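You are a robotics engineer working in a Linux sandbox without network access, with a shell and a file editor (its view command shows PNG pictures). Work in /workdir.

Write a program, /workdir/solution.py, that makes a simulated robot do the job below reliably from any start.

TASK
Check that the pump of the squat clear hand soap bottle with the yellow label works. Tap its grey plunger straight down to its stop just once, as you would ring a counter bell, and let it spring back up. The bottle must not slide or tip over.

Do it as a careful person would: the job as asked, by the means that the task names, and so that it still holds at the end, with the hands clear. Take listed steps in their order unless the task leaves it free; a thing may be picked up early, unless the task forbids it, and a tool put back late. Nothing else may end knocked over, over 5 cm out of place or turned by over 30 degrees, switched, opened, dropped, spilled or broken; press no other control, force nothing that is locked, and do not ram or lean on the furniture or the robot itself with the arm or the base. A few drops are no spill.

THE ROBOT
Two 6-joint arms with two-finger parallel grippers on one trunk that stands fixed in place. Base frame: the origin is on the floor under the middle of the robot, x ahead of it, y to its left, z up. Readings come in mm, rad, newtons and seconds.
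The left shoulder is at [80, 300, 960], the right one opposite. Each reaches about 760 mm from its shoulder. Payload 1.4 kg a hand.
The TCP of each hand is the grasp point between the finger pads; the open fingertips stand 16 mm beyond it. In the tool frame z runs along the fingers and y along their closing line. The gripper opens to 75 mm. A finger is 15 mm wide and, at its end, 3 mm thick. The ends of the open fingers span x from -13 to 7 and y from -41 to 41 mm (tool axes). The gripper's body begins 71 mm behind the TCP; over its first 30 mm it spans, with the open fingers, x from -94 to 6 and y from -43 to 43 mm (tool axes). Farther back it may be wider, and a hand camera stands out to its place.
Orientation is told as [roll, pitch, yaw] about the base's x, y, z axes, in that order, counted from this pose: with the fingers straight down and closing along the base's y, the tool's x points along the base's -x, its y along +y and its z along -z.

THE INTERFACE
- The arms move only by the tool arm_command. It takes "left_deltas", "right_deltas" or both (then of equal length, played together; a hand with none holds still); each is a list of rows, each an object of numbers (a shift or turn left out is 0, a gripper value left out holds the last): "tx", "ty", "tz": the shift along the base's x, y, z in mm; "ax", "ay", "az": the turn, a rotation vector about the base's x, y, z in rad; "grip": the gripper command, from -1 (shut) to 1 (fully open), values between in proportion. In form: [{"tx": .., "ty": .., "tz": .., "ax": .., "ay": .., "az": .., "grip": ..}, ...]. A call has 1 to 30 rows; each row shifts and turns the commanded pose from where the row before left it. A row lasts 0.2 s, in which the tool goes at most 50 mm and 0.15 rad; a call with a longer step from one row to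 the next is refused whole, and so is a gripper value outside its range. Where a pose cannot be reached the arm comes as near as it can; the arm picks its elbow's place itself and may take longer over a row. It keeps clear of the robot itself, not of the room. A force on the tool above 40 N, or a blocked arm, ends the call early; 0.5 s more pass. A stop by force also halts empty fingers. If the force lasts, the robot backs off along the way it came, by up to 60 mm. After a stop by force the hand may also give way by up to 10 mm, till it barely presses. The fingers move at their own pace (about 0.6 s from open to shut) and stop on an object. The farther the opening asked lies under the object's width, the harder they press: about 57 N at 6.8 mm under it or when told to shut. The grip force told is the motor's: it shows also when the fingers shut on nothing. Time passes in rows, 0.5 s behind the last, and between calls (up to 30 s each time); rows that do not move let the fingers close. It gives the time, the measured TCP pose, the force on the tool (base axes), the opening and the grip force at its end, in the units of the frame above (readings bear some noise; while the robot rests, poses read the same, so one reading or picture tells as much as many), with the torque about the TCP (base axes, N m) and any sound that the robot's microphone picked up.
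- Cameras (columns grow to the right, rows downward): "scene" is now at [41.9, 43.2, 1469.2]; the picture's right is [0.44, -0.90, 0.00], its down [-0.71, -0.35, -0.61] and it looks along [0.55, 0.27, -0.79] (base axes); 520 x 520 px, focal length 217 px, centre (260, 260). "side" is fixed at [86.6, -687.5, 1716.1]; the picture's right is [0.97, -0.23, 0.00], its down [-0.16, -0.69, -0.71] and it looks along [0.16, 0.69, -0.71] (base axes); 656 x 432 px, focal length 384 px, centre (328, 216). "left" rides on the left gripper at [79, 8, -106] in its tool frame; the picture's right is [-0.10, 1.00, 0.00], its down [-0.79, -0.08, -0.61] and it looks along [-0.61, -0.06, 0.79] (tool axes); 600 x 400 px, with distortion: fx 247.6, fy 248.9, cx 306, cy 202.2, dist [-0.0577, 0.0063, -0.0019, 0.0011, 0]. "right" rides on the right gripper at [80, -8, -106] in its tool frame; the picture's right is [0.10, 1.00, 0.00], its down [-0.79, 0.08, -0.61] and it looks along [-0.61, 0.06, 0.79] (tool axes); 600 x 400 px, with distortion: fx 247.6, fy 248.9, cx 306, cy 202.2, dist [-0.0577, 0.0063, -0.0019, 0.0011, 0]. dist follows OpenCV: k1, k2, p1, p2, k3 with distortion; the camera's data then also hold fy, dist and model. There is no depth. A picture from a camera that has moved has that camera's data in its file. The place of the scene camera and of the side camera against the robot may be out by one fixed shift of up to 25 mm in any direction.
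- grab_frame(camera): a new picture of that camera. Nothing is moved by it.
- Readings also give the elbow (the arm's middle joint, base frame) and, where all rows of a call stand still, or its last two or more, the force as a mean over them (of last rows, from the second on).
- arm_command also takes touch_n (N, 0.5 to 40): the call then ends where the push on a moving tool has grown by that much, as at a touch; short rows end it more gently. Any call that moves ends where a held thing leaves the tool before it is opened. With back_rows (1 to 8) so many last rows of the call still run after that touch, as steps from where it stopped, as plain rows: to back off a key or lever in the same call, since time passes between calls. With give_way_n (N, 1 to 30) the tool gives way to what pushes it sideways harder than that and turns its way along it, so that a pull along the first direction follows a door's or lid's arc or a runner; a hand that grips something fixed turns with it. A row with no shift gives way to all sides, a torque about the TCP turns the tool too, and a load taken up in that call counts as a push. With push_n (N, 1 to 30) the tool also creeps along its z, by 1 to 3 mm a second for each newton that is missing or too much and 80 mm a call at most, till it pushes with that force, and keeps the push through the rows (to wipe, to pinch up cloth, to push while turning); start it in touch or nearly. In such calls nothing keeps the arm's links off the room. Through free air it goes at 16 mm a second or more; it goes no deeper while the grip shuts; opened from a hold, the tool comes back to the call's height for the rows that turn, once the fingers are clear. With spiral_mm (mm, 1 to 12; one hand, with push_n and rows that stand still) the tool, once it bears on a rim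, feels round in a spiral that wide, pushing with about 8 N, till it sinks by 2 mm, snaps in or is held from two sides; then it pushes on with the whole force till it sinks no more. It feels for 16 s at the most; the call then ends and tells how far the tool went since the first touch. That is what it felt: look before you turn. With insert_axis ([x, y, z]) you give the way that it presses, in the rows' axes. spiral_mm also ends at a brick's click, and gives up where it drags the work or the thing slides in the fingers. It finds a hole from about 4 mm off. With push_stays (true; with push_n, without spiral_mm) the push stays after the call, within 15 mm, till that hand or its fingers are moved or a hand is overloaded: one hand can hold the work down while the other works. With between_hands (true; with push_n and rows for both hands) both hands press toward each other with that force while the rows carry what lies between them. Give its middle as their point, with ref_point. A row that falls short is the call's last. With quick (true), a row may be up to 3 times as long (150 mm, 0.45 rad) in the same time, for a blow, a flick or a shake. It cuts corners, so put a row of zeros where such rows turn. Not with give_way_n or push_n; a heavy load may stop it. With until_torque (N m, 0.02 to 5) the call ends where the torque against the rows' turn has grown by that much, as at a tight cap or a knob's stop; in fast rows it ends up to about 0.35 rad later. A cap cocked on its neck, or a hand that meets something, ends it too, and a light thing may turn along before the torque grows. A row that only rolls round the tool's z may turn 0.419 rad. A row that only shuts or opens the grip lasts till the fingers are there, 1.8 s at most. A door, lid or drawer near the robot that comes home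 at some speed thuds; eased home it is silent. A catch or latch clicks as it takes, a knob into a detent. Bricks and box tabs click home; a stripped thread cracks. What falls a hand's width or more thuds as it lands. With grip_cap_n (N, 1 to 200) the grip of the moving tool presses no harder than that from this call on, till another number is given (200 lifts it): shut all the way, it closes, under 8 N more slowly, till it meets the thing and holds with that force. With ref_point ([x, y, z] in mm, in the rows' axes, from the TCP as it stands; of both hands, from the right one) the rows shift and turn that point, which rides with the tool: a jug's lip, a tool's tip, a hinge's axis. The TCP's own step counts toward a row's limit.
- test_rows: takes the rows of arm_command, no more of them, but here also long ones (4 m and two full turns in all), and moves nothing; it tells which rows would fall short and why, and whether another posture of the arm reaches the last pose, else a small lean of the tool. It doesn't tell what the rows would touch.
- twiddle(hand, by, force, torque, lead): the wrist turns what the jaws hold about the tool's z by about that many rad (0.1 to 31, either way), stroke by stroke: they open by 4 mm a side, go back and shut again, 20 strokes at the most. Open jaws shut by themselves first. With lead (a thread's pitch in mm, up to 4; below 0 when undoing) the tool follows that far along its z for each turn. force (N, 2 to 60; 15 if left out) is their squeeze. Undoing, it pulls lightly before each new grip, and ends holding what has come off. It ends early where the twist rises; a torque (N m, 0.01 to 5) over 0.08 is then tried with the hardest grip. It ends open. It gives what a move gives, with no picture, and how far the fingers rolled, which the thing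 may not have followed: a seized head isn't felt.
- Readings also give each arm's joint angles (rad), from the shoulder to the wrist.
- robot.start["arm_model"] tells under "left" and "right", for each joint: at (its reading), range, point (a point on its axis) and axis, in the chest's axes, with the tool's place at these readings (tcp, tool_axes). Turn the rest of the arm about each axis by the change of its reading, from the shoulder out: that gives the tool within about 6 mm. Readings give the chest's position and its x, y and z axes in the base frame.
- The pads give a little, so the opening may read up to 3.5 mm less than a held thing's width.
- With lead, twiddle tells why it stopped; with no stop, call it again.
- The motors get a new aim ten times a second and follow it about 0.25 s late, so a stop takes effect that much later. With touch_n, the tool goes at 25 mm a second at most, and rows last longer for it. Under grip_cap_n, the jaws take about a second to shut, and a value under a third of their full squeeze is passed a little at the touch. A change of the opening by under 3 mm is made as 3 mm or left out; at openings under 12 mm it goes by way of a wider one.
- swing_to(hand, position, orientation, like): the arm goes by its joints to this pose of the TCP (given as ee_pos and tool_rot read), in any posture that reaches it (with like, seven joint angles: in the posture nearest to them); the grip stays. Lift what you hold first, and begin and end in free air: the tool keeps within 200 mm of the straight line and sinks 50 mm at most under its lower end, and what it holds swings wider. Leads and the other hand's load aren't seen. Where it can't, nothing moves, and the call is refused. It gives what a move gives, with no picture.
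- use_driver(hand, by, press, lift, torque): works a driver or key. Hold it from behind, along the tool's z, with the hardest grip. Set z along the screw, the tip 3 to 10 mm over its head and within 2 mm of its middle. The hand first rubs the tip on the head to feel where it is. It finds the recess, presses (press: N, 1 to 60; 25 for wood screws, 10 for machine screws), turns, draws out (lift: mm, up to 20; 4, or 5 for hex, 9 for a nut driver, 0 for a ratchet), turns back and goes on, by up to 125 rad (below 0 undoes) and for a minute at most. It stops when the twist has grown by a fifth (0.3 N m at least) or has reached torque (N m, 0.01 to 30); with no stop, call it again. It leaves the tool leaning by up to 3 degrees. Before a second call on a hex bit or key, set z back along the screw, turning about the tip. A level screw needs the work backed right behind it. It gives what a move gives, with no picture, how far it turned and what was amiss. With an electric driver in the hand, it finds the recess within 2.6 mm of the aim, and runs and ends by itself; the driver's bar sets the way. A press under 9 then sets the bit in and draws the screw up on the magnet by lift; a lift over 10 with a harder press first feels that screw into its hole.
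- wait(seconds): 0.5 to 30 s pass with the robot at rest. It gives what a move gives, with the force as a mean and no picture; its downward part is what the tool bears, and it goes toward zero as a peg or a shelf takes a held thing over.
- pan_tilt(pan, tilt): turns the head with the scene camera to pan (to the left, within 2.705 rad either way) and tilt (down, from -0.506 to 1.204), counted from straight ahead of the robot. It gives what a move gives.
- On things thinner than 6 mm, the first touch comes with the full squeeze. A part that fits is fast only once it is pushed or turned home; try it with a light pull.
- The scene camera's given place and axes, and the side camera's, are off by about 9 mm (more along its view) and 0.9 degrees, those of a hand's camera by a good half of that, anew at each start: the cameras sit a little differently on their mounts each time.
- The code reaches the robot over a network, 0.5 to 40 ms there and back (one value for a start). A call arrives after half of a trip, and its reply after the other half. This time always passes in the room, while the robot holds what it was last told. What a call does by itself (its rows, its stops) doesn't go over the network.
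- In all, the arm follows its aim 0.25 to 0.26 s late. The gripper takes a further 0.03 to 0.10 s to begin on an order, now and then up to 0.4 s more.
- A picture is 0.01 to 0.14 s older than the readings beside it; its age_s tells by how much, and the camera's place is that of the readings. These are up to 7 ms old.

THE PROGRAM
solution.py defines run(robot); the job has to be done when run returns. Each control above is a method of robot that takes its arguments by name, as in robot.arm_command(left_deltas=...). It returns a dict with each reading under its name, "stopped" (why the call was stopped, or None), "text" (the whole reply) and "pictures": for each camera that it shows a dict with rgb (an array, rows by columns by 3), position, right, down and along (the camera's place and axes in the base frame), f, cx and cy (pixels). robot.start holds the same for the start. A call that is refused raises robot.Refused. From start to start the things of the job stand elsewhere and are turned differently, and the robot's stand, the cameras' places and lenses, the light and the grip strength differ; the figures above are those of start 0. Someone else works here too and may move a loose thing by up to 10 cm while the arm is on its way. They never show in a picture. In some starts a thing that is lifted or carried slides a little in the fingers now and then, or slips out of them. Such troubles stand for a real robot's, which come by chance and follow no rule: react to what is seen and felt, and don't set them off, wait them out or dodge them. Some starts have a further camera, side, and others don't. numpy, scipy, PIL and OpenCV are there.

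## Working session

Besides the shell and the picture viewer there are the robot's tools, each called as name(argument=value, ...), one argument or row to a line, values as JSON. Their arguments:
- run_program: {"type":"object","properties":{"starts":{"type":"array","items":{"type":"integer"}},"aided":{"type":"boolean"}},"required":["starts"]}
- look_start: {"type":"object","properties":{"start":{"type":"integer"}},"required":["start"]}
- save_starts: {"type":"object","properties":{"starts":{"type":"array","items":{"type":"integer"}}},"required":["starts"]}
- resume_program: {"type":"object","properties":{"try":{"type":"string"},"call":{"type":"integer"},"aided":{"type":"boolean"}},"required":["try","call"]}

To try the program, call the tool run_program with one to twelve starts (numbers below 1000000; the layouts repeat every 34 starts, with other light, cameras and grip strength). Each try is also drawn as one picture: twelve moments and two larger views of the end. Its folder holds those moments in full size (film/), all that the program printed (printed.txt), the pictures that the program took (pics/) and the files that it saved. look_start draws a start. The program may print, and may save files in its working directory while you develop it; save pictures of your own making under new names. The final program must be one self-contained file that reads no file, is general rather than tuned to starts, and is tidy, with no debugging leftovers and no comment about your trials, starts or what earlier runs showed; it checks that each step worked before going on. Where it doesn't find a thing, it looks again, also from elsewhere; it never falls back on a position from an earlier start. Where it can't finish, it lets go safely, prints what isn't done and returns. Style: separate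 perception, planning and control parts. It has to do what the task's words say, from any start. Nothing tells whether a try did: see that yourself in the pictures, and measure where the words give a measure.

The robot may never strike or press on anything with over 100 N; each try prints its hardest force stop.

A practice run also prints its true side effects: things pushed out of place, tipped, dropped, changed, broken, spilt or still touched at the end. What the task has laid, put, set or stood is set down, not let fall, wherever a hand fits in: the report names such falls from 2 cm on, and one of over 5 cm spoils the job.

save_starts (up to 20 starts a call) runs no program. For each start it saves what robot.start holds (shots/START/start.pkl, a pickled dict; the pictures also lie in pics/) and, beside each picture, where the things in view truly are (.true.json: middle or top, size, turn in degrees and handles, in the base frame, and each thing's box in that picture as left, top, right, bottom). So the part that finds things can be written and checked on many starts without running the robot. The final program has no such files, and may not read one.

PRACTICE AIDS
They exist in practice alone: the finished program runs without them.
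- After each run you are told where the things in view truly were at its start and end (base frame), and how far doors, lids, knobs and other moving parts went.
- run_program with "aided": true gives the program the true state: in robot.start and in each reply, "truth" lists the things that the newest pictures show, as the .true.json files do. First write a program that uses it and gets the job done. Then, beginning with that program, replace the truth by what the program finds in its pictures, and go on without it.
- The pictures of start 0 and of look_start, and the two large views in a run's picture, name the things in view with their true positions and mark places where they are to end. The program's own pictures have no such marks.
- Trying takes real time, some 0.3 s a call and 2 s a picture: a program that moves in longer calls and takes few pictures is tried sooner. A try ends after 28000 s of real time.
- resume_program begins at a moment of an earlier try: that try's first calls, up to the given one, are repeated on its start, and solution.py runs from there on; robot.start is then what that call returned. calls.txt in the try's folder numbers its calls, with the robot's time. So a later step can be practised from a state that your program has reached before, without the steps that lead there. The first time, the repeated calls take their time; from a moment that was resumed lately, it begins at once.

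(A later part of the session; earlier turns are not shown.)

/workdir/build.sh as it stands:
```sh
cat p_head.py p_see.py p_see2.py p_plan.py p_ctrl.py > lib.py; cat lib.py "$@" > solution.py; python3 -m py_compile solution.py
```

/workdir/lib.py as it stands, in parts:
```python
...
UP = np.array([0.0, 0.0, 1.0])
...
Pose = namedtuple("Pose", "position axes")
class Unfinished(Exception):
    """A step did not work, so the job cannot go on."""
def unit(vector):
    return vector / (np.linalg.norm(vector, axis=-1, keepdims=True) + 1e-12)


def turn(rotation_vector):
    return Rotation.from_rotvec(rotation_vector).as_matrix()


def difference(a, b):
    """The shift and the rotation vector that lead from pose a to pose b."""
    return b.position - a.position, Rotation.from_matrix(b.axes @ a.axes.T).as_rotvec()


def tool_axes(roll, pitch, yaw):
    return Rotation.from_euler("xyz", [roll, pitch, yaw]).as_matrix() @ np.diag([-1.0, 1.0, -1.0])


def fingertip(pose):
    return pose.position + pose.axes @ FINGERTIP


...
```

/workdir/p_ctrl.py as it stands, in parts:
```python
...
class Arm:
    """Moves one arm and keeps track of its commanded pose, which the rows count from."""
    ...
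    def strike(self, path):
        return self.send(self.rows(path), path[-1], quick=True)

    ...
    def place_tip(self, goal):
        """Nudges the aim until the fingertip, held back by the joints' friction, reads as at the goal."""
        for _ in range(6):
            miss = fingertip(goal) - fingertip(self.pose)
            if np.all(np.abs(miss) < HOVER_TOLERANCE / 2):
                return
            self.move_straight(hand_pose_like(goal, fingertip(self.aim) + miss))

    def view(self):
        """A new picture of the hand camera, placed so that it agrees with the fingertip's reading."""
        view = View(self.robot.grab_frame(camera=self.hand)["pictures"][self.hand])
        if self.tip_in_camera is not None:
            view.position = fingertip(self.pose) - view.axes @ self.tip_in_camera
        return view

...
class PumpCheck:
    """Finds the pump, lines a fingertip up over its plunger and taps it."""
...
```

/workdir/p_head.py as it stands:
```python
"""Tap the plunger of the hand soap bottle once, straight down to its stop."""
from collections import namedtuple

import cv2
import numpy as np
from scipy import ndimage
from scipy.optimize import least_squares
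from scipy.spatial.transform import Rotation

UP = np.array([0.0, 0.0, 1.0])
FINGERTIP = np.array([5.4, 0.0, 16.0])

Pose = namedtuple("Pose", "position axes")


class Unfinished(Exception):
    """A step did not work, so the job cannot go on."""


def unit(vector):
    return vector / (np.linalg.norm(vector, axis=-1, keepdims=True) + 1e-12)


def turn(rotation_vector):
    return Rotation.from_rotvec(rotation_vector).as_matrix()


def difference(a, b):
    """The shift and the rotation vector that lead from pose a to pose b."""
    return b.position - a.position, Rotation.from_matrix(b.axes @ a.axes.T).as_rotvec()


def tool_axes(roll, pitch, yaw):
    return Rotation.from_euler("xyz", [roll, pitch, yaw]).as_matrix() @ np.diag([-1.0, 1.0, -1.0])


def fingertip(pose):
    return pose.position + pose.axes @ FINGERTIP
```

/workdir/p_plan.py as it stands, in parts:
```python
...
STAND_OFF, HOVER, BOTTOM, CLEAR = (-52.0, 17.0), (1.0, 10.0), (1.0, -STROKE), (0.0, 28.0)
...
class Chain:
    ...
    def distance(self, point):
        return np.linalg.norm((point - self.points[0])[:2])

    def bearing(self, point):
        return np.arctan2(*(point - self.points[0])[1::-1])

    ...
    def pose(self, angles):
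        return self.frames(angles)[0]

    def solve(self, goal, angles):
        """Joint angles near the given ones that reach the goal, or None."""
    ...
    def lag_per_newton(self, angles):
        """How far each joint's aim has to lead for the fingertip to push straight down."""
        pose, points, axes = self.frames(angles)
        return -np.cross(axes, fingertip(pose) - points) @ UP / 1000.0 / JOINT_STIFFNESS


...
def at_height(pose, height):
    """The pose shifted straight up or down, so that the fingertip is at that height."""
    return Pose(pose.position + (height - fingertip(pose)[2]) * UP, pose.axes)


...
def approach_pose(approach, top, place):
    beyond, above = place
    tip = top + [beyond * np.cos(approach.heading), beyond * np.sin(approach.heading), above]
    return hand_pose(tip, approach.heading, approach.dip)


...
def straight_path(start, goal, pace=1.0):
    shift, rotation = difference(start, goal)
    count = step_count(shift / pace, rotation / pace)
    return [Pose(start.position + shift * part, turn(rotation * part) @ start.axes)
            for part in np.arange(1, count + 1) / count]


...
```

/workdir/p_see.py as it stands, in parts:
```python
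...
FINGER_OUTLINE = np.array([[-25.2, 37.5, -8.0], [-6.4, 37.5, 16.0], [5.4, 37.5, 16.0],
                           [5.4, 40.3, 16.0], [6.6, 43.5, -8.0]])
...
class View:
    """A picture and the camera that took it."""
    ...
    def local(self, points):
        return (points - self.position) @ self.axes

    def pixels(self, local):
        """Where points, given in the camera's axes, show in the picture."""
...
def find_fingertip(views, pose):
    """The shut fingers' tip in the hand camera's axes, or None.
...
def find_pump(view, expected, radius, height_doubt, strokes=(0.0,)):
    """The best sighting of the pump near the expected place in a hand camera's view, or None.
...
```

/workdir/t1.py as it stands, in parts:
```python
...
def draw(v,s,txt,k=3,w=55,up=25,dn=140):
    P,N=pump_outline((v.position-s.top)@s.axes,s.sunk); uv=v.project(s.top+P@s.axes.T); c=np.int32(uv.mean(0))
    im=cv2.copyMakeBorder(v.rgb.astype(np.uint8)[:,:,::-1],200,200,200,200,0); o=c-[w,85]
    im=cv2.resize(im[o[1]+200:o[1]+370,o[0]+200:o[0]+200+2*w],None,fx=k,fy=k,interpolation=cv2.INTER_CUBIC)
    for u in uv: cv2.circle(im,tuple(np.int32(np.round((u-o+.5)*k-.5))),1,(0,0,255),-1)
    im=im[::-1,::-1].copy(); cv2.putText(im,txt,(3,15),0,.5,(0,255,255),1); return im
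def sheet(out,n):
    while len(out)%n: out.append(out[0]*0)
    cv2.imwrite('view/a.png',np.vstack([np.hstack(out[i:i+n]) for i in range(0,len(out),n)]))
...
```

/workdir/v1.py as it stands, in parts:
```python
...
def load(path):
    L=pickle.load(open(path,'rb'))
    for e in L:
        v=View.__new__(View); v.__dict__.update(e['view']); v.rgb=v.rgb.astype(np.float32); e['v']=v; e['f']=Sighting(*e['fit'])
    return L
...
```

View /workdir/runs/028_start6/film.png

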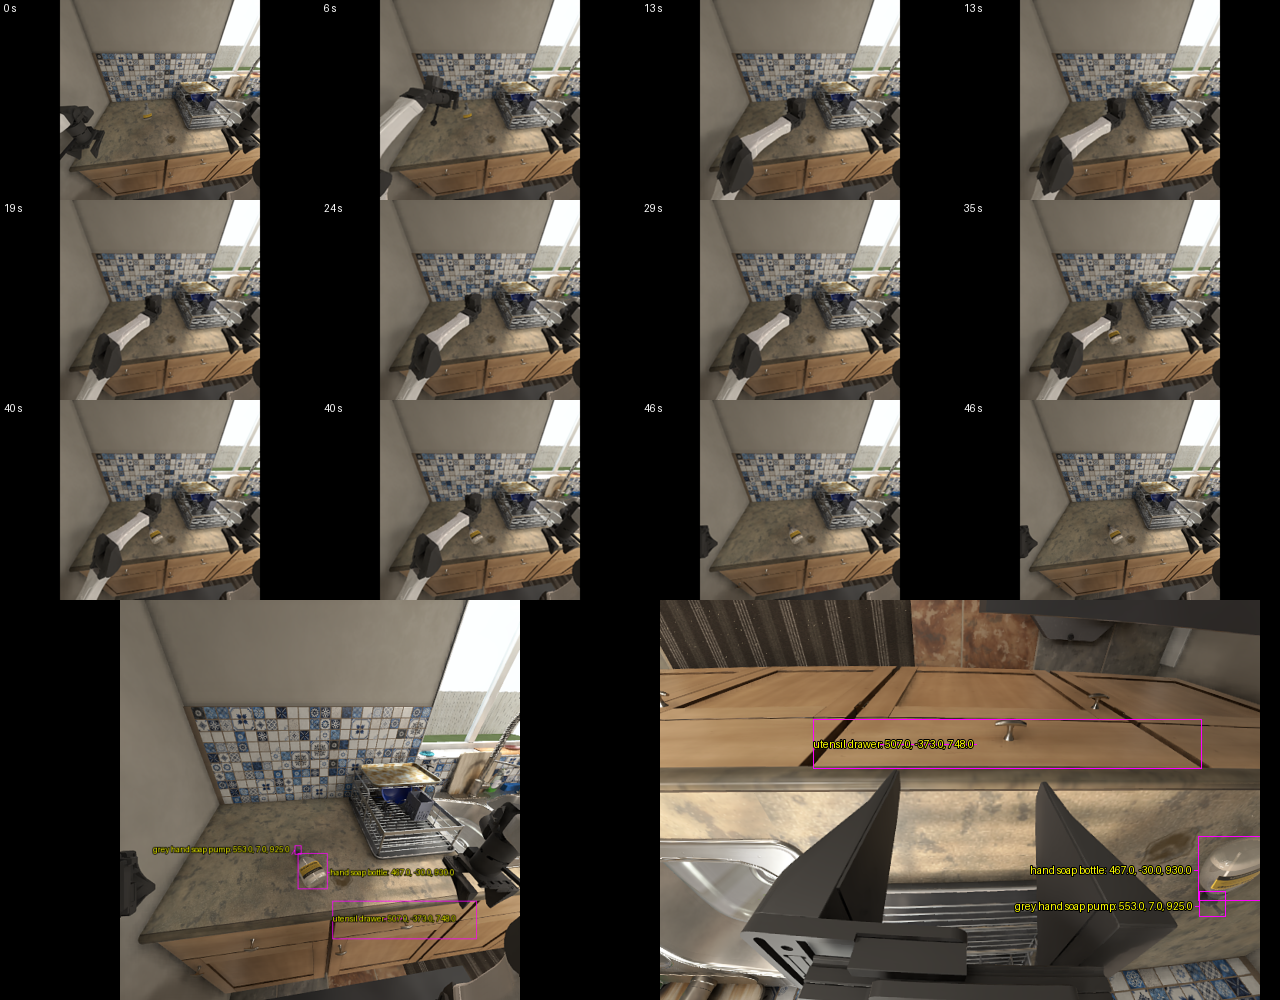

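```bash
cd /workdir && tail -42 runs/028_start6/calls.txt | tr '\n' ';'; ls runs/028_start6 runs/028_start6/film runs/028_start6/pics
```

```text
24 19.6 s test_rows;25 20.4 s arm_command;26 20.4 s grab_frame;27 21.2 s grab_frame;28 22.5 s arm_command;29 23.4 s arm_command;30 23.5 s test_rows;31 24.2 s arm_command;32 24.2 s test_rows;33 24.9 s arm_command;34 26.2 s arm_command;35 27.1 s arm_command;36 27.1 s test_rows;37 27.9 s arm_command;38 27.9 s test_rows;39 28.6 s arm_command;40 28.6 s test_rows;41 29.3 s arm_command;42 30.6 s arm_command;43 31.6 s arm_command;44 31.6 s test_rows;45 32.3 s arm_command;46 32.3 s test_rows;47 33.0 s arm_command;48 33.0 s test_rows;49 33.7 s arm_command;50 34.9 s arm_command;51 35.6 s arm_command;52 35.6 s test_rows;53 36.3 s arm_command;54 36.4 s test_rows;55 37.1 s arm_command;56 38.2 s arm_command;57 38.9 s arm_command;58 38.9 s test_rows;59 39.6 s arm_command;60 39.6 s test_rows;61 40.3 s arm_command;62 40.4 s test_rows;63 42.9 s arm_command;64 42.9 s test_rows;65 45.6 s arm_command;runs/028_start6:
calls.txt
film
film.png
pics
printed.txt
solution.py

runs/028_start6/film:
00_0s.png
01_6s.png
02_13s.png
03_13s.png
04_19s.png
05_24s.png
06_29s.png
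07_35s.png
08_40s.png
09_40s.png
10_46s.png
11_46s.png

runs/028_start6/pics:
000_left.json
000_left.png
000_right.json
000_right.png
000_scene.json
000_scene.png
000_side.json
000_side.png
006_left.json
006_left.png
008_left.json
008_left.png
012_left.json
012_left.png
019_left.json
019_left.png
029_left.json
029_left.png
030_left.json
030_left.png
```

```bash
cd /workdir && python3 -c "
import json;print(json.load(open('shots/6/pics/000_scene.true.json')))" | cut -c1-900; cat > e12.py <<'EOF'


import pickle
np.set_printoptions(suppress=True,precision=2,linewidth=200)
def thing(r,n): return [t for t in r['truth'] if n in t['name']][0]
def run(robot):
    S=pickle.load(open('/workdir/shots/6/start.pkl','rb'))
    print(list(robot.start.keys()))
    r=robot.grab_frame(camera='left'); print(r['truth'])
    v=View(r['pictures']['left']); p=Pose(np.array(r['left_ee_pos']),tool_axes(*r['left_tool_rot']))
    print('tip',fingertip(p),'axes z',p.axes[:,2],r['left_joint angles'])
    pickle.dump(r,open('r.pkl','wb'))
EOF
sh build.sh e12.py
```

```text
{'time_s': 0.0, 'things': [{'name': 'grey hand soap pump', 'centre': [643.0, 19.0, 1074.0], 'handles': [[645.0, 20.0, 1084.0]], 'moves': 'slides', 'axis': [0.0, 0.0, -1.0], 'now': -0.0, 'shut_open': [0.0, 12.0], 'box': [220, 267, 228, 278]}, {'name': 'hand soap bottle', 'centre': [645.0, 20.0, 980.0], 'size': [82.0, 42.0, 141.0], 'yaw': -76.0, 'tilt': 0, 'foot_top_z': [910.0, 1051.0], 'box': [214, 276, 239, 313]}, {'name': 'odds drawer', 'centre': [507.0, 174.0, 748.0], 'handles': [[294.0, 174.0, 768.0]], 'moves': 'slides', 'axis': [-1.0, 0.0, 0.0], 'now': 0.0, 'shut_open': [0.0, 400.0], 'box': [50, 416, 273, 468]}, {'name': 'utensil drawer', 'centre': [507.0, -373.0, 748.0], 'handles': [[294.0, -373.0, 768.0]], 'moves': 'slides',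 'axis': [-1.0, 0.0, 0.0], 'now': 0.0, 'shut_open': [0.0, 400.0], 'box': [276, 391, 463, 440]}]}
```

resume_program(
  try="028_start6",
  call=49,
  aided=true,
)

```text
start 6: the program crashed; ended at 34 s after 1 calls; force stops 0; side effects: spilled 4 ml or g; picture: runs/029_start6/film.png
truly, at the start (base frame, mm): grey hand soap pump middle [643.0, 19.0, 1074.0], slid to -0.0 (shut 0.0, open 12.0); hand soap bottle middle [645.0, 20.0, 980.0], turned -76.0 degrees; odds drawer middle [507.0, 174.0, 748.0], slid to 0.0 (shut 0.0, open 400.0); utensil drawer middle [507.0, -373.0, 748.0], slid to 0.0 (shut 0.0, open 400.0)
truly, at the end (base frame, mm): grey hand soap pump middle [643.0, 19.0, 1074.0], slid to -0.0 (shut 0.0, open 12.0); hand soap bottle middle [645.0, 20.0, 980.0], turned -75.0 degrees; utensil drawer middle [507.0, -373.0, 748.0], slid to 0.0 (shut 0.0, open 400.0); odds drawer middle [507.0, 174.0, 748.0], slid to 0.0 (shut 0.0, open 400.0)
truly, parts that move: grey hand soap pump slides from 0 (shut) to 12 (open) mm: -0 at the start, -0 to 12 on the way, -0 at the end; odds drawer slides from 0 (shut) to 400 (open) mm: 0 at the start, 0 to 0 on the way, 0 at the end; utensil drawer slides from 0 (shut) to 400 (open) mm: 0 at the start, 0 to 0 on the way, 0 at the end
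['stopped', 'text', 'clock', 'left_ee_pos', 'left_tool_rot', 'left_ft_force', 'left_moment', 'left_opening', 'left_grasp_force', 'left_joint angles', 'left_elbow', 'right_ee_pos', 'right_tool_rot', 'right_ft_force', 'right_moment', 'right_opening', 'right_grasp_force', 'right_joint angles', 'right_elbow', "left joints allow a turn about the tool's z of", 'chest position', 'chest axes', 'head pan, tilt', 'truth', 'pictures', 'arm_model']
[{'name': 'grey hand soap pump', 'centre': [643.0, 19.0, 1074.0], 'handles': [[645.0, 20.0, 1084.0]], 'moves': 'slides', 'axis': [0.0, 0.0, -1.0], 'now': -0.0, 'shut_open': [0.0, 12.0]}, {'name': 'hand soap bottle', 'centre': [645.0, 20.0, 980.0], 'size': [82.0, 42.0, 141.0], 'yaw': -75.0, 'tilt': 0, 'foot_top_z': [910.0, 1051.0]}, {'name': 'utensil drawer', 'centre': [507.0, -373.0, 748.0], 'handles': [[294.0, -373.0, 768.0]], 'moves': 'slides', 'axis': [-1.0, 0.0, 0.0], 'now': 0.0, 'shut_open': [0.0, 400.0]}, {'name': 'odds drawer', 'centre': [507.0, 174.0, 748.0], 'handles': [[294.0, 174.0, 768.0]], 'moves': 'slides', 'axis': [-1.0, 0.0, 0.0], 'now': 0.0, 'shut_open': [0.0, 400.0]}]
Traceback (most recent call last):
  File "solution.py", line 815, in run
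    v=View(r['pictures']['left']); p=Pose(np.array(r['left_ee_pos']),tool_axes(*r['left_tool_rot']))
                                                   ~^^^^^^^^^^^^^^^
KeyError: 'left_ee_pos'
```

```bash
cd /workdir && cat > e12.py <<'EOF'


import pickle
np.set_printoptions(suppress=True,precision=2,linewidth=200)
def thing(r,n): return [t for t in r['truth'] if n in t['name']][0]
def run(robot):
    g=robot.grab_frame(camera='left'); r=robot.start
    p=Pose(np.array(r['left_ee_pos']),tool_axes(*r['left_tool_rot']))
    print('tip',fingertip(p),'axes z',p.axes[:,2],r['left_joint angles'])
    pickle.dump((r,g),open('r.pkl','wb'))
EOF
sh build.sh e12.py
```

```text
(no output)
```

resume_program(
  try="028_start6",
  call=49,
  aided=true,
)

```text
start 6: the program ran to its end; ended at 34 s after 1 calls; force stops 0; side effects: spilled 4 ml or g; picture: runs/030_start6/film.png
truly, at the start (base frame, mm): grey hand soap pump middle [643.0, 19.0, 1074.0], slid to -0.0 (shut 0.0, open 12.0); hand soap bottle middle [645.0, 20.0, 980.0], turned -76.0 degrees; odds drawer middle [507.0, 174.0, 748.0], slid to 0.0 (shut 0.0, open 400.0); utensil drawer middle [507.0, -373.0, 748.0], slid to 0.0 (shut 0.0, open 400.0)
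truly, at the end (base frame, mm): grey hand soap pump middle [643.0, 19.0, 1074.0], slid to -0.0 (shut 0.0, open 12.0); hand soap bottle middle [645.0, 20.0, 980.0], turned -75.0 degrees; utensil drawer middle [507.0, -373.0, 748.0], slid to 0.0 (shut 0.0, open 400.0); odds drawer middle [507.0, 174.0, 748.0], slid to 0.0 (shut 0.0, open 400.0)
truly, parts that move: grey hand soap pump slides from 0 (shut) to 12 (open) mm: -0 at the start, -0 to -0 on the way, -0 at the end; odds drawer slides from 0 (shut) to 400 (open) mm: 0 at the start, 0 to 0 on the way, 0 at the end; utensil drawer slides from 0 (shut) to 400 (open) mm: 0 at the start, 0 to 0 on the way, 0 at the end
tip [ 650.35   23.26 1096.3 ] axes z [ 0.92  0.38 -0.06] [0.682, 0.89, 0.0, 0.766, 0.033, 2.644, 0.094]
```

resume_program(
  try="028_start6",
  call=50,
  aided=true,
)

```text
start 6: the program ran to its end; ended at 35 s after 1 calls; force stops 1, the hardest at 40 N; side effects: clear soap tipped; spilled 6 ml or g; clear soap was pushed out of place; clear soap is still touched; something was spilt; picture: runs/031_start6/film.png
truly, at the start (base frame, mm): grey hand soap pump middle [643.0, 19.0, 1074.0], slid to -0.0 (shut 0.0, open 12.0); hand soap bottle middle [645.0, 20.0, 980.0], turned -76.0 degrees; odds drawer middle [507.0, 174.0, 748.0], slid to 0.0 (shut 0.0, open 400.0); utensil drawer middle [507.0, -373.0, 748.0], slid to 0.0 (shut 0.0, open 400.0)
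truly, at the end (base frame, mm): grey hand soap pump middle [555.0, 9.0, 925.0], slid to -0.0 (shut 0.0, open 12.0); hand soap bottle middle [467.0, -22.0, 930.0], turned -71.0 degrees; odds drawer middle [507.0, 174.0, 748.0], slid to 0.0 (shut 0.0, open 400.0); utensil drawer middle [507.0, -373.0, 748.0], slid to 0.0 (shut 0.0, open 400.0)
truly, parts that move: grey hand soap pump slides from 0 (shut) to 12 (open) mm: -0 at the start, -0 to -0 on the way, -0 at the end; odds drawer slides from 0 (shut) to 400 (open) mm: 0 at the start, 0 to 0 on the way, 0 at the end; utensil drawer slides from 0 (shut) to 400 (open) mm: 0 at the start, 0 to 0 on the way, 0 at the end
tip [ 642.11   27.79 1017.81] axes z [ 0.91  0.38 -0.15] [0.684, 0.908, 0.0, 0.925, 0.058, 2.628, 0.077]
```

```bash
cd /workdir && cat > g3.py <<'EOF'
from t1 import *
import json
from PIL import Image
def pic(p):
    d=json.load(open(p+'.json')); d['rgb']=np.array(Image.open(p+'.png').convert('RGB')); return d
r,g=pickle.load(open('runs/030_start6/r.pkl','rb'))
v=View(g['pictures']['left']); 
out=[]
for name,vv in(('first',View(pic('runs/028_start6/pics/030_left'))),('4th',v)):
    f=find_pump(vv,np.array([645,20,1084.]),30,25); print(name,f.top,f.quality,'local',vv.local(f.top))
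    out.append(draw(vv,f,name,k=4,w=80))
sheet(out,2)
EOF
python3 g3.py
```

```text
first [ 639.1   17.3 1083.5] 0.5660050390882857 local [ -2.9 -18.  126.7]
4th [ 638.1   15.7 1083.3] 0.6559332946748455 local [ -4.1 -18.8 124. ]
```

View /workdir/view/a.png

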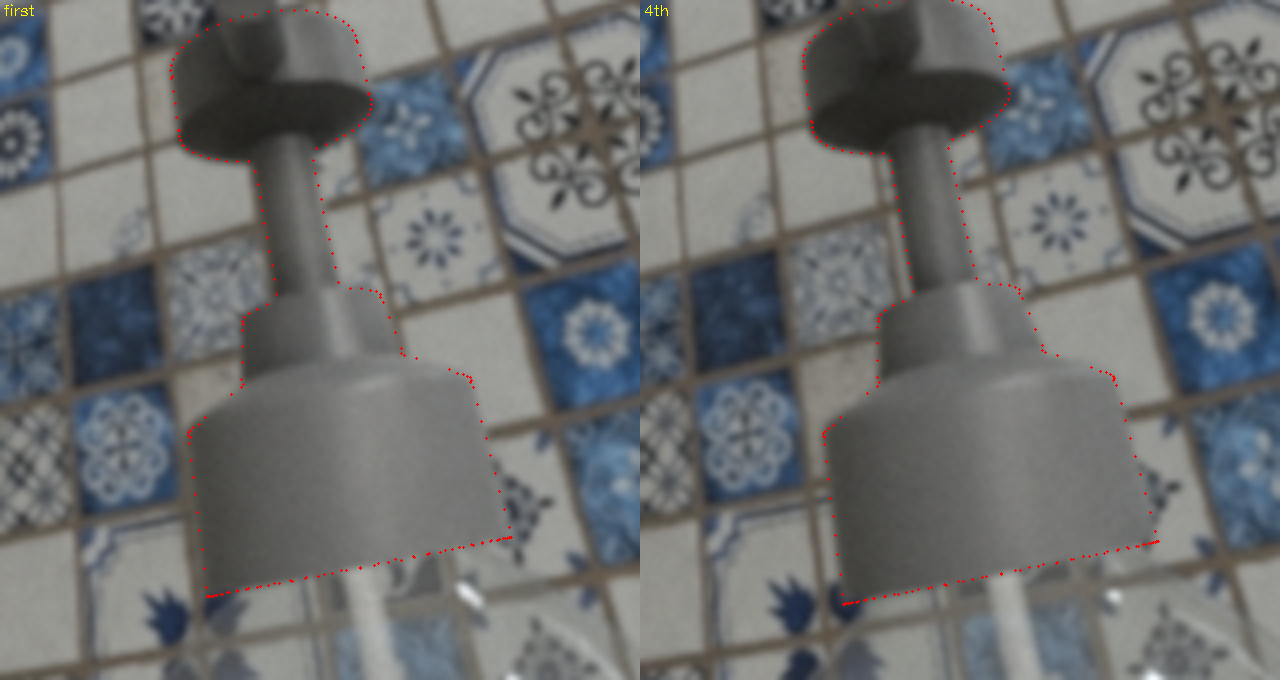

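```bash
cd /workdir && cat >> g3.py <<'EOF'
v0,v6=View(pic('runs/028_start6/pics/000_left')),View(pic('runs/028_start6/pics/006_left'))
d=json.load(open('runs/028_start6/pics/006_left.json')); print({k:d[k] for k in d if k!='rgb'})
L=pickle.load(open('runs/021_start108/log.pkl','rb'))
for e in L: print(e['radius'],(e['tip']-e['view']['position'])@e['view']['axes'],e['B']@(e['tip']-e['fit'][0]),e['fit'][0],e['tip'])
p=Pose(np.array(r['left_ee_pos']),tool_axes(*r['left_tool_rot'])); print('nominal tip in cam',v.local(fingertip(p)),'cam in tool',(v.position-p.position)@p.axes)
EOF
python3 g3.py; cat runs/028_start6/calls.txt | head -30 | tr '\n' ';'
```

```text
first [ 639.1   17.3 1083.5] 0.5660050390882857 local [ -2.9 -18.  126.7]
4th [ 638.1   15.7 1083.3] 0.6559332946748455 local [ -4.1 -18.8 124. ]
{'position': [407.6, 162.8, 1149.7], 'right': [0.4345, 0.8976, 0.0743], 'down': [-0.0692, -0.0489, 0.9964], 'along': [0.898, -0.4381, 0.0408], 'f': 247.6, 'cx': 306.0, 'cy': 202.2, 'fy': 248.9, 'dist': [-0.0577, 0.0063, -0.0019, 0.0011, 0], 'model': 'radial', 'age_s': 0.046}
160.0 [ -1.2 -11.1 143.2] [-107.6   -2.    59.2] [ 642.6   21.1 1082.7] [ 544.9   66.2 1141.9]
30.0 [ -1.2 -11.1 143.2] [-55.2   5.6  17.2] [ 646.6   19.7 1083.4] [ 592.4    7.8 1100.5]
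30.0 [ -1.2 -11.1 143.2] [-1.2 -1.5 15.5] [ 647.9   22.5 1083.6] [ 647.2   20.7 1099.2]
30.0 [ -1.2 -11.1 143.2] [ 0.1 -0.   8.9] [ 648.6   23.  1084.2] [ 648.7   23.  1093. ]
20.0 [ -1.2 -11.1 143.2] [  0.7  -1.4 -10.4] [ 647.6   20.7 1079.4] [ 648.7   19.6 1069. ]
40.0 [ -1.2 -11.1 143.2] [-46.5   0.6   7.7] [ 644.9   19.8 1084.7] [ 600.6    5.8 1092.4]
nominal tip in cam [ -0.4 -16.4 142.9] cam in tool [  79.4    7.6 -107.1]
1 1.2 s test_rows;2 3.5 s arm_command;3 3.5 s test_rows;4 6.2 s arm_command;5 6.2 s grab_frame;6 7.7 s arm_command;7 7.7 s grab_frame;8 11.1 s test_rows;9 13.4 s arm_command;10 13.4 s grab_frame;11 14.2 s test_rows;12 15.1 s arm_command;13 15.1 s test_rows;14 15.8 s arm_command;15 15.8 s test_rows;16 16.6 s arm_command;17 16.6 s grab_frame;18 17.5 s test_rows;19 18.2 s arm_command;20 18.2 s test_rows;21 18.9 s arm_command;22 18.9 s test_rows;23 19.6 s arm_command;24 19.6 s test_rows;25 20.4 s arm_command;26 20.4 s grab_frame;27 21.2 s grab_frame;28 22.5 s arm_command;29 23.4 s arm_command;30 23.5 s test_rows;
```

```bash
cd /workdir && cat >> g3.py <<'EOF'
Rm=p.axes.T@v.axes; cm=(v.position-p.position)@p.axes
def pose_of(vv):
    A=vv.axes@Rm.T; return Pose(vv.position-A@cm,A)
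t=find_fingertip([v0,v6],pose_of(v6)); print('tip in cam',t)
for nm in('012','019','029','030',None):
    vv=View(pic(f'runs/028_start6/pics/{nm}_left')) if nm else v
    q=pose_of(vv); vv.position=fingertip(q)-vv.axes@t
    f=find_pump(vv,np.array([645,20,1084.]),30,25); fw=unit(q.axes[:,2]*[1,1,0]); B=np.array([fw,np.cross(UP,fw),UP])
    print(nm,f.top,'%.2f'%f.quality,'tip-top',B@(fingertip(q)-f.top),'in pump axes',B@(f.axes.T@(fingertip(q)-f.top)),'tilt',B@np.degrees(Rotation.from_matrix(f.axes).as_rotvec()))
im=v6.rgb.astype(np.uint8)[:,:,::-1].copy(); k=3; im=cv2.resize(im,None,fx=k,fy=k,interpolation=cv2.INTER_CUBIC); q=pose_of(v6); sh=t-v6.local(fingertip(q))
for side in(1,-1):
    uv=v6.pixels(v6.local(q.position+(FINGER_OUTLINE*[1,side,1])@q.axes.T)+sh)
    cv2.polylines(im,[np.int32((uv+.5)*k)],False,(0,0,255),1)
cv2.imwrite('view/a.png',im[::-1,::-1][300:1000,300:1500])
EOF
python3 g3.py | tail -6
```

```text
tip in cam [ -1.8 -10.2 132.3]
012 [ 648.9   20.6 1083.7] 0.53 tip-top [-55.6   6.5  18.8] in pump axes [-56.1   5.6  17.7] tilt [-2.9  1.5  0. ]
019 [ 649.3   22.8 1084. ] 0.59 tip-top [-0.5 -2.7  9.7] in pump axes [-0.5 -3.2  9.5] tilt [-3.  -0.2  0. ]
029 [ 649.7   23.3 1084.6] 0.58 tip-top [ 0.3 -0.   9.6] in pump axes [ 0.2 -0.6  9.6] tilt [-3.1  0.5  0. ]
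030 [ 650.    23.3 1084.5] 0.57 tip-top [0.2 0.  9.7] in pump axes [ 0.1 -0.5  9.7] tilt [-3.2  0.5  0. ]
None [ 648.9   21.6 1084.3] 0.66 tip-top [ 2.   0.9 12. ] in pump axes [ 1.7  0.4 12.1] tilt [-2.8  1.4  0. ]
```

View /workdir/view/a.png

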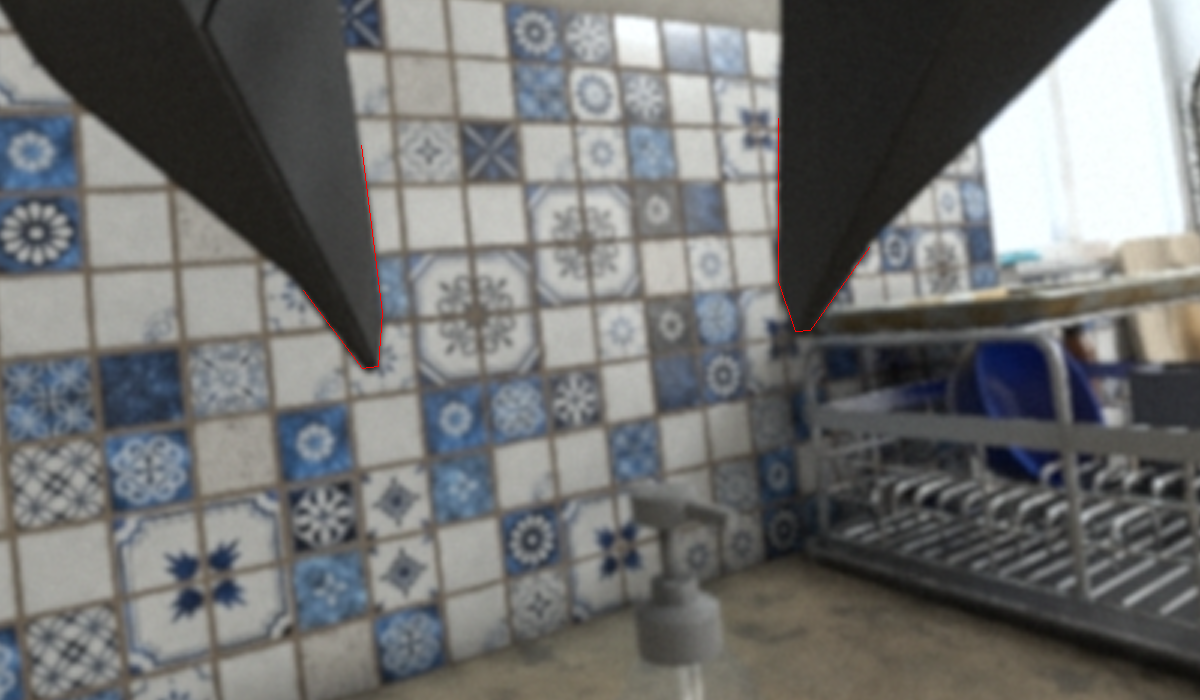

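```bash
cd /workdir && cat > e13.py <<'EOF'


import pickle
np.set_printoptions(suppress=True,precision=3,linewidth=200)
def thing(r,n): return [t for t in r['truth'] if n in t['name']][0]
def tap(self):
    a=self.arm; c=a.chain; a.view(); D=[]
    goal=approach_pose(self.approach,self.top,HOVER)
    for F in (9,10,11,12):
        hover=a.pose; start=c.solve(hover,a.angles); bottom=c.solve(at_height(hover,self.top[2]-12),a.angles)
        lag=c.lag_per_newton(bottom)
        last=bottom+lag*F; pk=bottom+lag*15
        D.append(dict(aim=tuple(a.aim),hover=tuple(hover),angles=a.angles,top=self.top,tip=a.tip_in_camera,approach=tuple(self.approach),start=self.robot.start))
        print('aim-pose',difference(hover,a.aim),'joints',c.solve(a.aim,a.angles)-start,'model-read',start-a.angles)
        ok=a.strike([c.pose(q) for q in [start+.4*(pk-start),pk,pk,last]])
        print(F,ok,thing(a.reading,'pump')['now'],a.reading['text'][:150] if not ok else '',fingertip(a.pose)-fingertip(hover),a.angles-bottom)
        if not ok: break
        a.strike(straight_path(a.aim,at_height(hover,self.top[2]+22),pace=3.0)); a.place_tip(goal)
    pickle.dump(D,open('d.pkl','wb'))
    raise Unfinished('end')
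PumpCheck.tap=tap
EOF
sh build.sh e13.py
```

```text
(no output)
```

run_program(
  starts=[6],
  aided=true,
)

```text
start 6: the program ran to its end; ended at 42 s after 56 calls; force stops 0; side effects: spilled 6 ml or g; something was spilt; picture: runs/032_start6/film.png
truly, at the start (base frame, mm): grey hand soap pump middle [643.0, 19.0, 1074.0], slid to -0.0 (shut 0.0, open 12.0); hand soap bottle middle [645.0, 20.0, 980.0], turned -76.0 degrees; odds drawer middle [507.0, 174.0, 748.0], slid to 0.0 (shut 0.0, open 400.0); utensil drawer middle [507.0, -373.0, 748.0], slid to 0.0 (shut 0.0, open 400.0)
truly, at the end (base frame, mm): grey hand soap pump middle [643.0, 19.0, 1074.0], slid to -0.0 (shut 0.0, open 12.0); hand soap bottle middle [645.0, 20.0, 980.0], turned -75.0 degrees; utensil drawer middle [507.0, -373.0, 748.0], slid to 0.0 (shut 0.0, open 400.0)
truly, parts that move: grey hand soap pump slides from 0 (shut) to 12 (open) mm: -0 at the start, -0 to 12 on the way, -0 at the end; odds drawer slides from 0 (shut) to 400 (open) mm: 0 at the start, 0 to 0 on the way, 0 at the end; utensil drawer slides from 0 (shut) to 400 (open) mm: 0 at the start, 0 to 0 on the way, 0 at the end
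aim-pose (array([1.012, 1.888, 0.4  ]), array([ 0.005,  0.003, -0.   ])) joints [-0.004 -0.    -0.002  0.003 -0.004 -0.005] model-read [-0.    -0.     0.001 -0.001  0.002 -0.   ]
9 True 12.0  [  0.613  -1.12  -25.389] [ 0.     0.004  0.001 -0.006 -0.003 -0.007]
aim-pose (array([-0.38 ,  2.803, 12.006]), array([-0.007, -0.011, -0.003])) joints [-0.004 -0.013 -0.014  0.01  -0.007 -0.004] model-read [ 0.    -0.     0.002 -0.001 -0.001  0.002]
10 True 12.0  [  0.18   -3.159 -24.202] [ 0.004  0.012 -0.016  0.017 -0.004  0.   ]
aim-pose (array([-1.758,  3.258, 13.475]), array([-0.01 , -0.014, -0.005])) joints [-0.003 -0.026  0.004  0.001 -0.008 -0.004] model-read [ 0.001 -0.    -0.001  0.001  0.001  0.   ]
11 True 12.0  [ -1.007  -2.203 -26.113] [ 0.003 -0.001  0.006  0.008 -0.008  0.002]
aim-pose (array([-0.899,  2.648, 11.591]), array([-0.005, -0.01 ,  0.   ])) joints [-0.003 -0.011 -0.017  0.013 -0.002 -0.005] model-read [ 0.    -0.    -0.001  0.003  0.001  0.001]
12 False 0.2 clock: 35.8
left_ee_pos: [636.3, 15.1, 1091.0]
left_tool_rot: [-0.689, -1.522, 1.084]
left_ft_force: [0.7, -0.3, 1.9]
left_moment: [-0.06, -0.17, 0.02 [ 0.31  -1.258 -8.359] [ 0.002 -0.007 -0.012 -0.028  0.002 -0.001]
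Not done: end
```

```bash
cd /workdir && cat > x0.py <<'EOF'


import os,pickle
np.set_printoptions(suppress=True,precision=1,linewidth=200)
def thing(r,n):
    x=[t for t in r['truth'] if n in t['name']]
    return x[0] if x else None
def variant():
    for k in range(999):
        try: os.mkdir('/tmp/var/%d'%k); return k
        except FileExistsError: pass
def goal_of(self,off):
    g=approach_pose(self.approach,self.top,(off[0],HOVER[1])); h=self.approach.heading
    return Pose(g.position+off[1]*np.array([-np.sin(h),np.cos(h),0]),g.axes)
def series(self,offs,blow,name,resight=1):
    a=self.arm; c=a.chain; out=[]; h=self.approach.heading; B=np.array([[np.cos(h),np.sin(h),0],[-np.sin(h),np.cos(h),0],[0,0,1]])
    b0=thing(a.reading,'bottle')
    print(name,a.hand,'r%.0f bend%.0f dip%.0f hd%.0f'%(c.distance(self.top),np.degrees(c.outward*(h-c.bearing(self.top))),np.degrees(self.approach.dip),np.degrees(h)))
    for i,off in enumerate(offs):
        a.place_tip(goal_of(self,off))
        if i and i%resight==0:
            f=find_pump(a.view(),self.top,30,25)
            if f is None: out.append('lost'); break
            self.top=f.top; a.place_tip(goal_of(self,off))
        hover=a.pose; o=B@(fingertip(hover)-self.top)
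        ok=a.strike(blow(c,hover,a.angles,self.top)); b=thing(a.reading,'bottle'); p=thing(a.reading,'pump')
        d=B@(fingertip(a.pose)-fingertip(hover))
        out.append('(%.0f,%.0f)%s%s t%s d(%.0f,%.0f)'%(o[0],o[1],p and p['now'],'' if ok else 'X',b and b['tilt'],d[0],d[1]))
        a.strike(straight_path(a.aim,at_height(hover,self.top[2]+22),pace=3.0)); b=thing(a.reading,'bottle')
        if b is None or b['tilt']>5 or np.linalg.norm(np.subtract(b['centre'],b0['centre']))>15: out.append('FELL'); break
    print(' | '.join(out))
    raise Unfinished('end')
def joint_blow(forces,first=0.4):
    def blow(c,hover,angles,top):
        start=c.solve(hover,angles); bottom=c.solve(at_height(hover,top[2]-12),angles); lag=c.lag_per_newton(bottom)
        qs=[bottom+lag*F for F in forces]
        if first: qs=[start+first*(qs[0]-start)]+qs
        return [c.pose(q) for q in qs]
    return blow
EOF
cat > x1.py <<'EOF'
def tap(self):
    k=variant()%4
    offs=[[(x,0) for x in (2,3.5,5,6.5,8,9.5,11)],[(-x,0) for x in (0,1.5,3,4.5,6,7.5,9)],[(1,x) for x in (1.5,3,4.5,6,7.5,9)],[(1,-x) for x in (1.5,3,4.5,6,7.5,9)]][k]
    series(self,offs,joint_blow([15,15,9]),'v%d'%k)
PumpCheck.tap=tap
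EOF
rm -rf /tmp/var; mkdir /tmp/var; sh build.sh x0.py x1.py
```

```text
(no output)
```

run_program(
  starts=[6,40,74,108],
  aided=true,
)

```text
start 6: the program ran to its end; ended at 69 s after 112 calls; force stops 0; side effects: spilled 9 ml or g; something was spilt; picture: runs/033_start6/film.png
truly, at the start (base frame, mm): grey hand soap pump middle [643.0, 19.0, 1074.0], slid to -0.0 (shut 0.0, open 12.0); hand soap bottle middle [645.0, 20.0, 980.0], turned -76.0 degrees; odds drawer middle [507.0, 174.0, 748.0], slid to 0.0 (shut 0.0, open 400.0); utensil drawer middle [507.0, -373.0, 748.0], slid to 0.0 (shut 0.0, open 400.0)
truly, at the end (base frame, mm): grey hand soap pump middle [642.0, 19.0, 1074.0], slid to -0.0 (shut 0.0, open 12.0); hand soap bottle middle [645.0, 20.0, 980.0], turned -75.0 degrees; utensil drawer middle [507.0, -373.0, 748.0], slid to 0.0 (shut 0.0, open 400.0)
truly, parts that move: grey hand soap pump slides from 0 (shut) to 12 (open) mm: -0 at the start, -0 to 12 on the way, -0 at the end; odds drawer slides from 0 (shut) to 400 (open) mm: 0 at the start, 0 to 0 on the way, 0 at the end; utensil drawer slides from 0 (shut) to 400 (open) mm: 0 at the start, 0 to 0 on the way, 0 at the end
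v3 left r651 bend48 dip3 hd23
(1,-1)11.4 t0 d(0,-1) | (2,-3)12.0 t0 d(0,-1) | (1,-4)11.9 t0 d(-1,-1) | (1,-6)12.0 t0 d(-1,-2) | (2,-7)11.0 t0 d(-1,-1) | (1,-9)12.0 t0 d(-1,-2)
Not done: end

start 40: the program ran to its end; ended at 67 s after 102 calls; force stops 0; side effects: spilled 9 ml or g; something was spilt; picture: runs/033_start40/film.png
truly, at the start (base frame, mm): grey hand soap pump middle [643.0, 19.0, 1074.0], slid to -0.0 (shut 0.0, open 12.0); hand soap bottle middle [645.0, 20.0, 980.0], turned -76.0 degrees; odds drawer middle [507.0, 174.0, 748.0], slid to 0.0 (shut 0.0, open 400.0); utensil drawer middle [507.0, -373.0, 748.0], slid to 0.0 (shut 0.0, open 400.0)
truly, at the end (base frame, mm): grey hand soap pump middle [643.0, 19.0, 1074.0], slid to -0.0 (shut 0.0, open 12.0); hand soap bottle middle [645.0, 20.0, 980.0], turned -75.0 degrees; utensil drawer middle [507.0, -373.0, 748.0], slid to 0.0 (shut 0.0, open 400.0)
truly, parts that move: grey hand soap pump slides from 0 (shut) to 12 (open) mm: -0 at the start, -0 to 12 on the way, -0 at the end; odds drawer slides from 0 (shut) to 400 (open) mm: 0 at the start, 0 to 0 on the way, 0 at the end; utensil drawer slides from 0 (shut) to 400 (open) mm: 0 at the start, 0 to 0 on the way, 0 at the end
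v2 left r651 bend48 dip3 hd23
(0,2)11.8 t0 d(0,0) | (1,3)12.0 t0 d(1,-1) | (1,4)11.4 t0 d(0,-2) | (1,6)11.6 t0 d(-1,-1) | (1,7)11.0 t0 d(-2,-3) | (1,9)11.8 t0 d(-0,-2)
Not done: end

start 74: the program ran to its end; ended at 82 s after 137 calls; force stops 0; side effects: spilled 11 ml or g; something was spilt; picture: runs/033_start74/film.png
truly, at the start (base frame, mm): grey hand soap pump middle [643.0, 19.0, 1074.0], slid to -0.0 (shut 0.0, open 12.0); hand soap bottle middle [645.0, 20.0, 980.0], turned -76.0 degrees; odds drawer middle [507.0, 174.0, 748.0], slid to 0.0 (shut 0.0, open 400.0); utensil drawer middle [507.0, -373.0, 748.0], slid to 0.0 (shut 0.0, open 400.0)
truly, at the end (base frame, mm): grey hand soap pump middle [642.0, 19.0, 1074.0], slid to -0.0 (shut 0.0, open 12.0); hand soap bottle middle [645.0, 20.0, 980.0], turned -75.0 degrees; utensil drawer middle [507.0, -373.0, 748.0], slid to 0.0 (shut 0.0, open 400.0)
truly, parts that move: grey hand soap pump slides from 0 (shut) to 12 (open) mm: -0 at the start, -0 to 11.9 on the way, -0 at the end; odds drawer slides from 0 (shut) to 400 (open) mm: 0 at the start, 0 to 0 on the way, 0 at the end; utensil drawer slides from 0 (shut) to 400 (open) mm: 0 at the start, 0 to 0 on the way, 0 at the end
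v0 left r651 bend44 dip8 hd19
(2,0)10.5 t0 d(-1,-3) | (5,0)11.9 t1 d(1,-3) | (6,0)11.2 t0 d(-2,-2) | (7,1)11.5 t1 d(-3,-3) | (7,-0)10.2 t1 d(2,-2) | (9,0)11.4 t0 d(0,-1) | (11,0)11.2 t0 d(1,-1)
Not done: end

start 108: the program ran to its end; ended at 64 s after 93 calls; force stops 0; side effects: spilled 11 ml or g; something was spilt; picture: runs/033_start108/film.png
truly, at the start (base frame, mm): grey hand soap pump middle [643.0, 19.0, 1074.0], slid to -0.0 (shut 0.0, open 12.0); hand soap bottle middle [645.0, 20.0, 980.0], turned -76.0 degrees; odds drawer middle [507.0, 174.0, 748.0], slid to 0.0 (shut 0.0, open 400.0); utensil drawer middle [507.0, -373.0, 748.0], slid to 0.0 (shut 0.0, open 400.0)
truly, at the end (base frame, mm): grey hand soap pump middle [643.0, 19.0, 1074.0], slid to -0.0 (shut 0.0, open 12.0); hand soap bottle middle [645.0, 20.0, 980.0], turned -76.0 degrees; utensil drawer middle [507.0, -373.0, 748.0], slid to 0.0 (shut 0.0, open 400.0)
truly, parts that move: grey hand soap pump slides from 0 (shut) to 12 (open) mm: -0 at the start, -0 to 12 on the way, -0 at the end; odds drawer slides from 0 (shut) to 400 (open) mm: 0 at the start, 0 to 0 on the way, 0 at the end; utensil drawer slides from 0 (shut) to 400 (open) mm: 0 at the start, 0 to 0 on the way, 0 at the end
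v1 left r650 bend44 dip8 hd18
(0,-1)10.8 t1 d(1,-3) | (-2,1)11.5 t0 d(-1,-1) | (-3,1)10.2 t0 d(-0,-2) | (-4,1)10.7 t0 d(-1,-1) | (-6,0)10.2 t0 d(-1,-0) | (-7,-1)11.7 t0 d(1,-1) | (-9,1)12.0 t0 d(-1,-0)
Not done: end
```

```bash
cd /workdir && python3 - <<'EOF'
import pickle
for n in('030','031'):
    r,g=pickle.load(open(f'runs/{n}_start6/r.pkl','rb')); print(r['stopped']); print('\n'.join(l for l in r['text'].split('\n') if not l.startswith('right') and 'truth' not in l)[:1500]); print()
EOF
tail -12 runs/032_start6/calls.txt | tr '\n' ';'; python3 -c "import mujoco" ; ls runs/031_start6/* 
```

```text
None
clock: 33.7
left_ee_pos: [635.9, 17.2, 1102.6]
left_tool_rot: [0.18, -1.513, 0.213]
left_ft_force: [-2.8, 1.3, -2.8]
left_moment: [-0.05, -0.03, 0.03]
left_opening: 0.0
left_grasp_force: 45.8
left_joint angles: [0.682, 0.89, 0.0, 0.766, 0.033, 2.644, 0.094]
left_elbow: [235.1, 158.1, 1126.0]
left joints allow a turn about the tool's z of: [0.524, -1.92]
chest position: [0.1, 0.1, 960.0]
chest axes: [[1.0, 0.0, 0.0], [0.0, 1.0, 0.0], [0.0, 0.0, 1.0]]
head pan, tilt: [-0.12, 0.586]

stopped in row 4 (left hand): the force on the tool passed its limit at 40 N (the readings are from after the stop); the commanded pose is now the measured one
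clock: 34.9
left_ee_pos: [628.7, 21.0, 1025.5]
left_tool_rot: [0.913, -1.316, -0.533]
left_ft_force: [-4.6, 3.0, -0.7]
left_moment: [-0.08, 0.23, -0.04]
left_opening: 0.0
left_grasp_force: 0.0
left_joint angles: [0.684, 0.908, 0.0, 0.925, 0.058, 2.628, 0.077]
left_elbow: [237.1, 156.1, 1122.0]
left joints allow a turn about the tool's z of: [2.094, -1.92]
chest position: [0.1, 0.1, 960.0]
chest axes: [[1.0, 0.0, 0.0], [0.0, 1.0, 0.0], [0.0, 0.0, 1.0]]
head pan, tilt: [-0.12, 0.586]
stops so far: 1, the hardest at 40 N
stopped in row 4 (left hand): the force on the tool passed its limit at 40 N (the readings are from after the stop); the commanded pose is now the measured one

45 31.6 s arm_command;46 32.6 s arm_command;47 32.6 s test_rows;48 33.3 s arm_command;49 33.3 s test_rows;50 34.0 s arm_command;51 35.8 s arm_command;52 36.6 s arm_command;53 36.6 s test_rows;54 39.1 s arm_command;55 39.1 s test_rows;56 41.8 s arm_command;runs/031_start6/calls.txt
runs/031_start6/film.png
runs/031_start6/printed.txt
runs/031_start6/r.pkl
runs/031_start6/solution.py

runs/031_start6/film:
00_33s.png
01_33s.png
02_33s.png
03_33s.png
04_33s.png
05_33s.png
06_35s.png
07_35s.png
08_35s.png
09_35s.png
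10_35s.png
11_35s.png

runs/031_start6/pics:
058_left.json
058_left.png
```

```bash
cd /workdir && cat > x2.py <<'EOF'
def run(robot):
    S=pickle.load(open('/workdir/runs/032_start6/d.pkl','rb'))[0]['start']
    st=robot.start; robot.start=S; a=Arm(robot,'left'); a.reading=st; c=a.chain
    hover=a.pose; a.aim=Pose(hover.position+[-1,2.8,12],turn([-.007,-.011,-.002])@hover.axes)
    top=np.array([649.7,23.3,1084.6])
    ok=a.strike(joint_blow([15,15,12])(c,hover,a.angles,top))
    print(ok,a.reading['stopped'],a.reading['clock']-st['clock'],fingertip(a.pose)-fingertip(hover))
EOF
sh build.sh x0.py x2.py
```

```text
(no output)
```

resume_program(
  try="028_start6",
  call=49,
  aided=true,
)

```text
start 6: the program ran to its end; ended at 36 s after 1 calls; force stops 0; side effects: spilled 6 ml or g; clear pump is still touched; something was spilt; picture: runs/034_start6/film.png
truly, at the start (base frame, mm): grey hand soap pump middle [643.0, 19.0, 1074.0], slid to -0.0 (shut 0.0, open 12.0); hand soap bottle middle [645.0, 20.0, 980.0], turned -76.0 degrees; odds drawer middle [507.0, 174.0, 748.0], slid to 0.0 (shut 0.0, open 400.0); utensil drawer middle [507.0, -373.0, 748.0], slid to 0.0 (shut 0.0, open 400.0)
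truly, at the end (base frame, mm): grey hand soap pump middle [643.0, 19.0, 1074.0], slid to 0.7 (shut 0.0, open 12.0); hand soap bottle middle [645.0, 20.0, 980.0], turned -75.0 degrees; odds drawer middle [507.0, 174.0, 748.0], slid to 0.0 (shut 0.0, open 400.0); utensil drawer middle [507.0, -373.0, 748.0], slid to 0.0 (shut 0.0, open 400.0)
truly, parts that move: grey hand soap pump slides from 0 (shut) to 12 (open) mm: -0 at the start, -0 to 0.7 on the way, 0.7 at the end; odds drawer slides from 0 (shut) to 400 (open) mm: 0 at the start, 0 to 0 on the way, 0 at the end; utensil drawer slides from 0 (shut) to 400 (open) mm: 0 at the start, 0 to 0 on the way, 0 at the end
False stopped in row 4 (left hand): the arm was blocked (hand on something outside); the commanded pose is now the measured one 1.8999999999999986 [  1.4  -1.7 -12. ]
```

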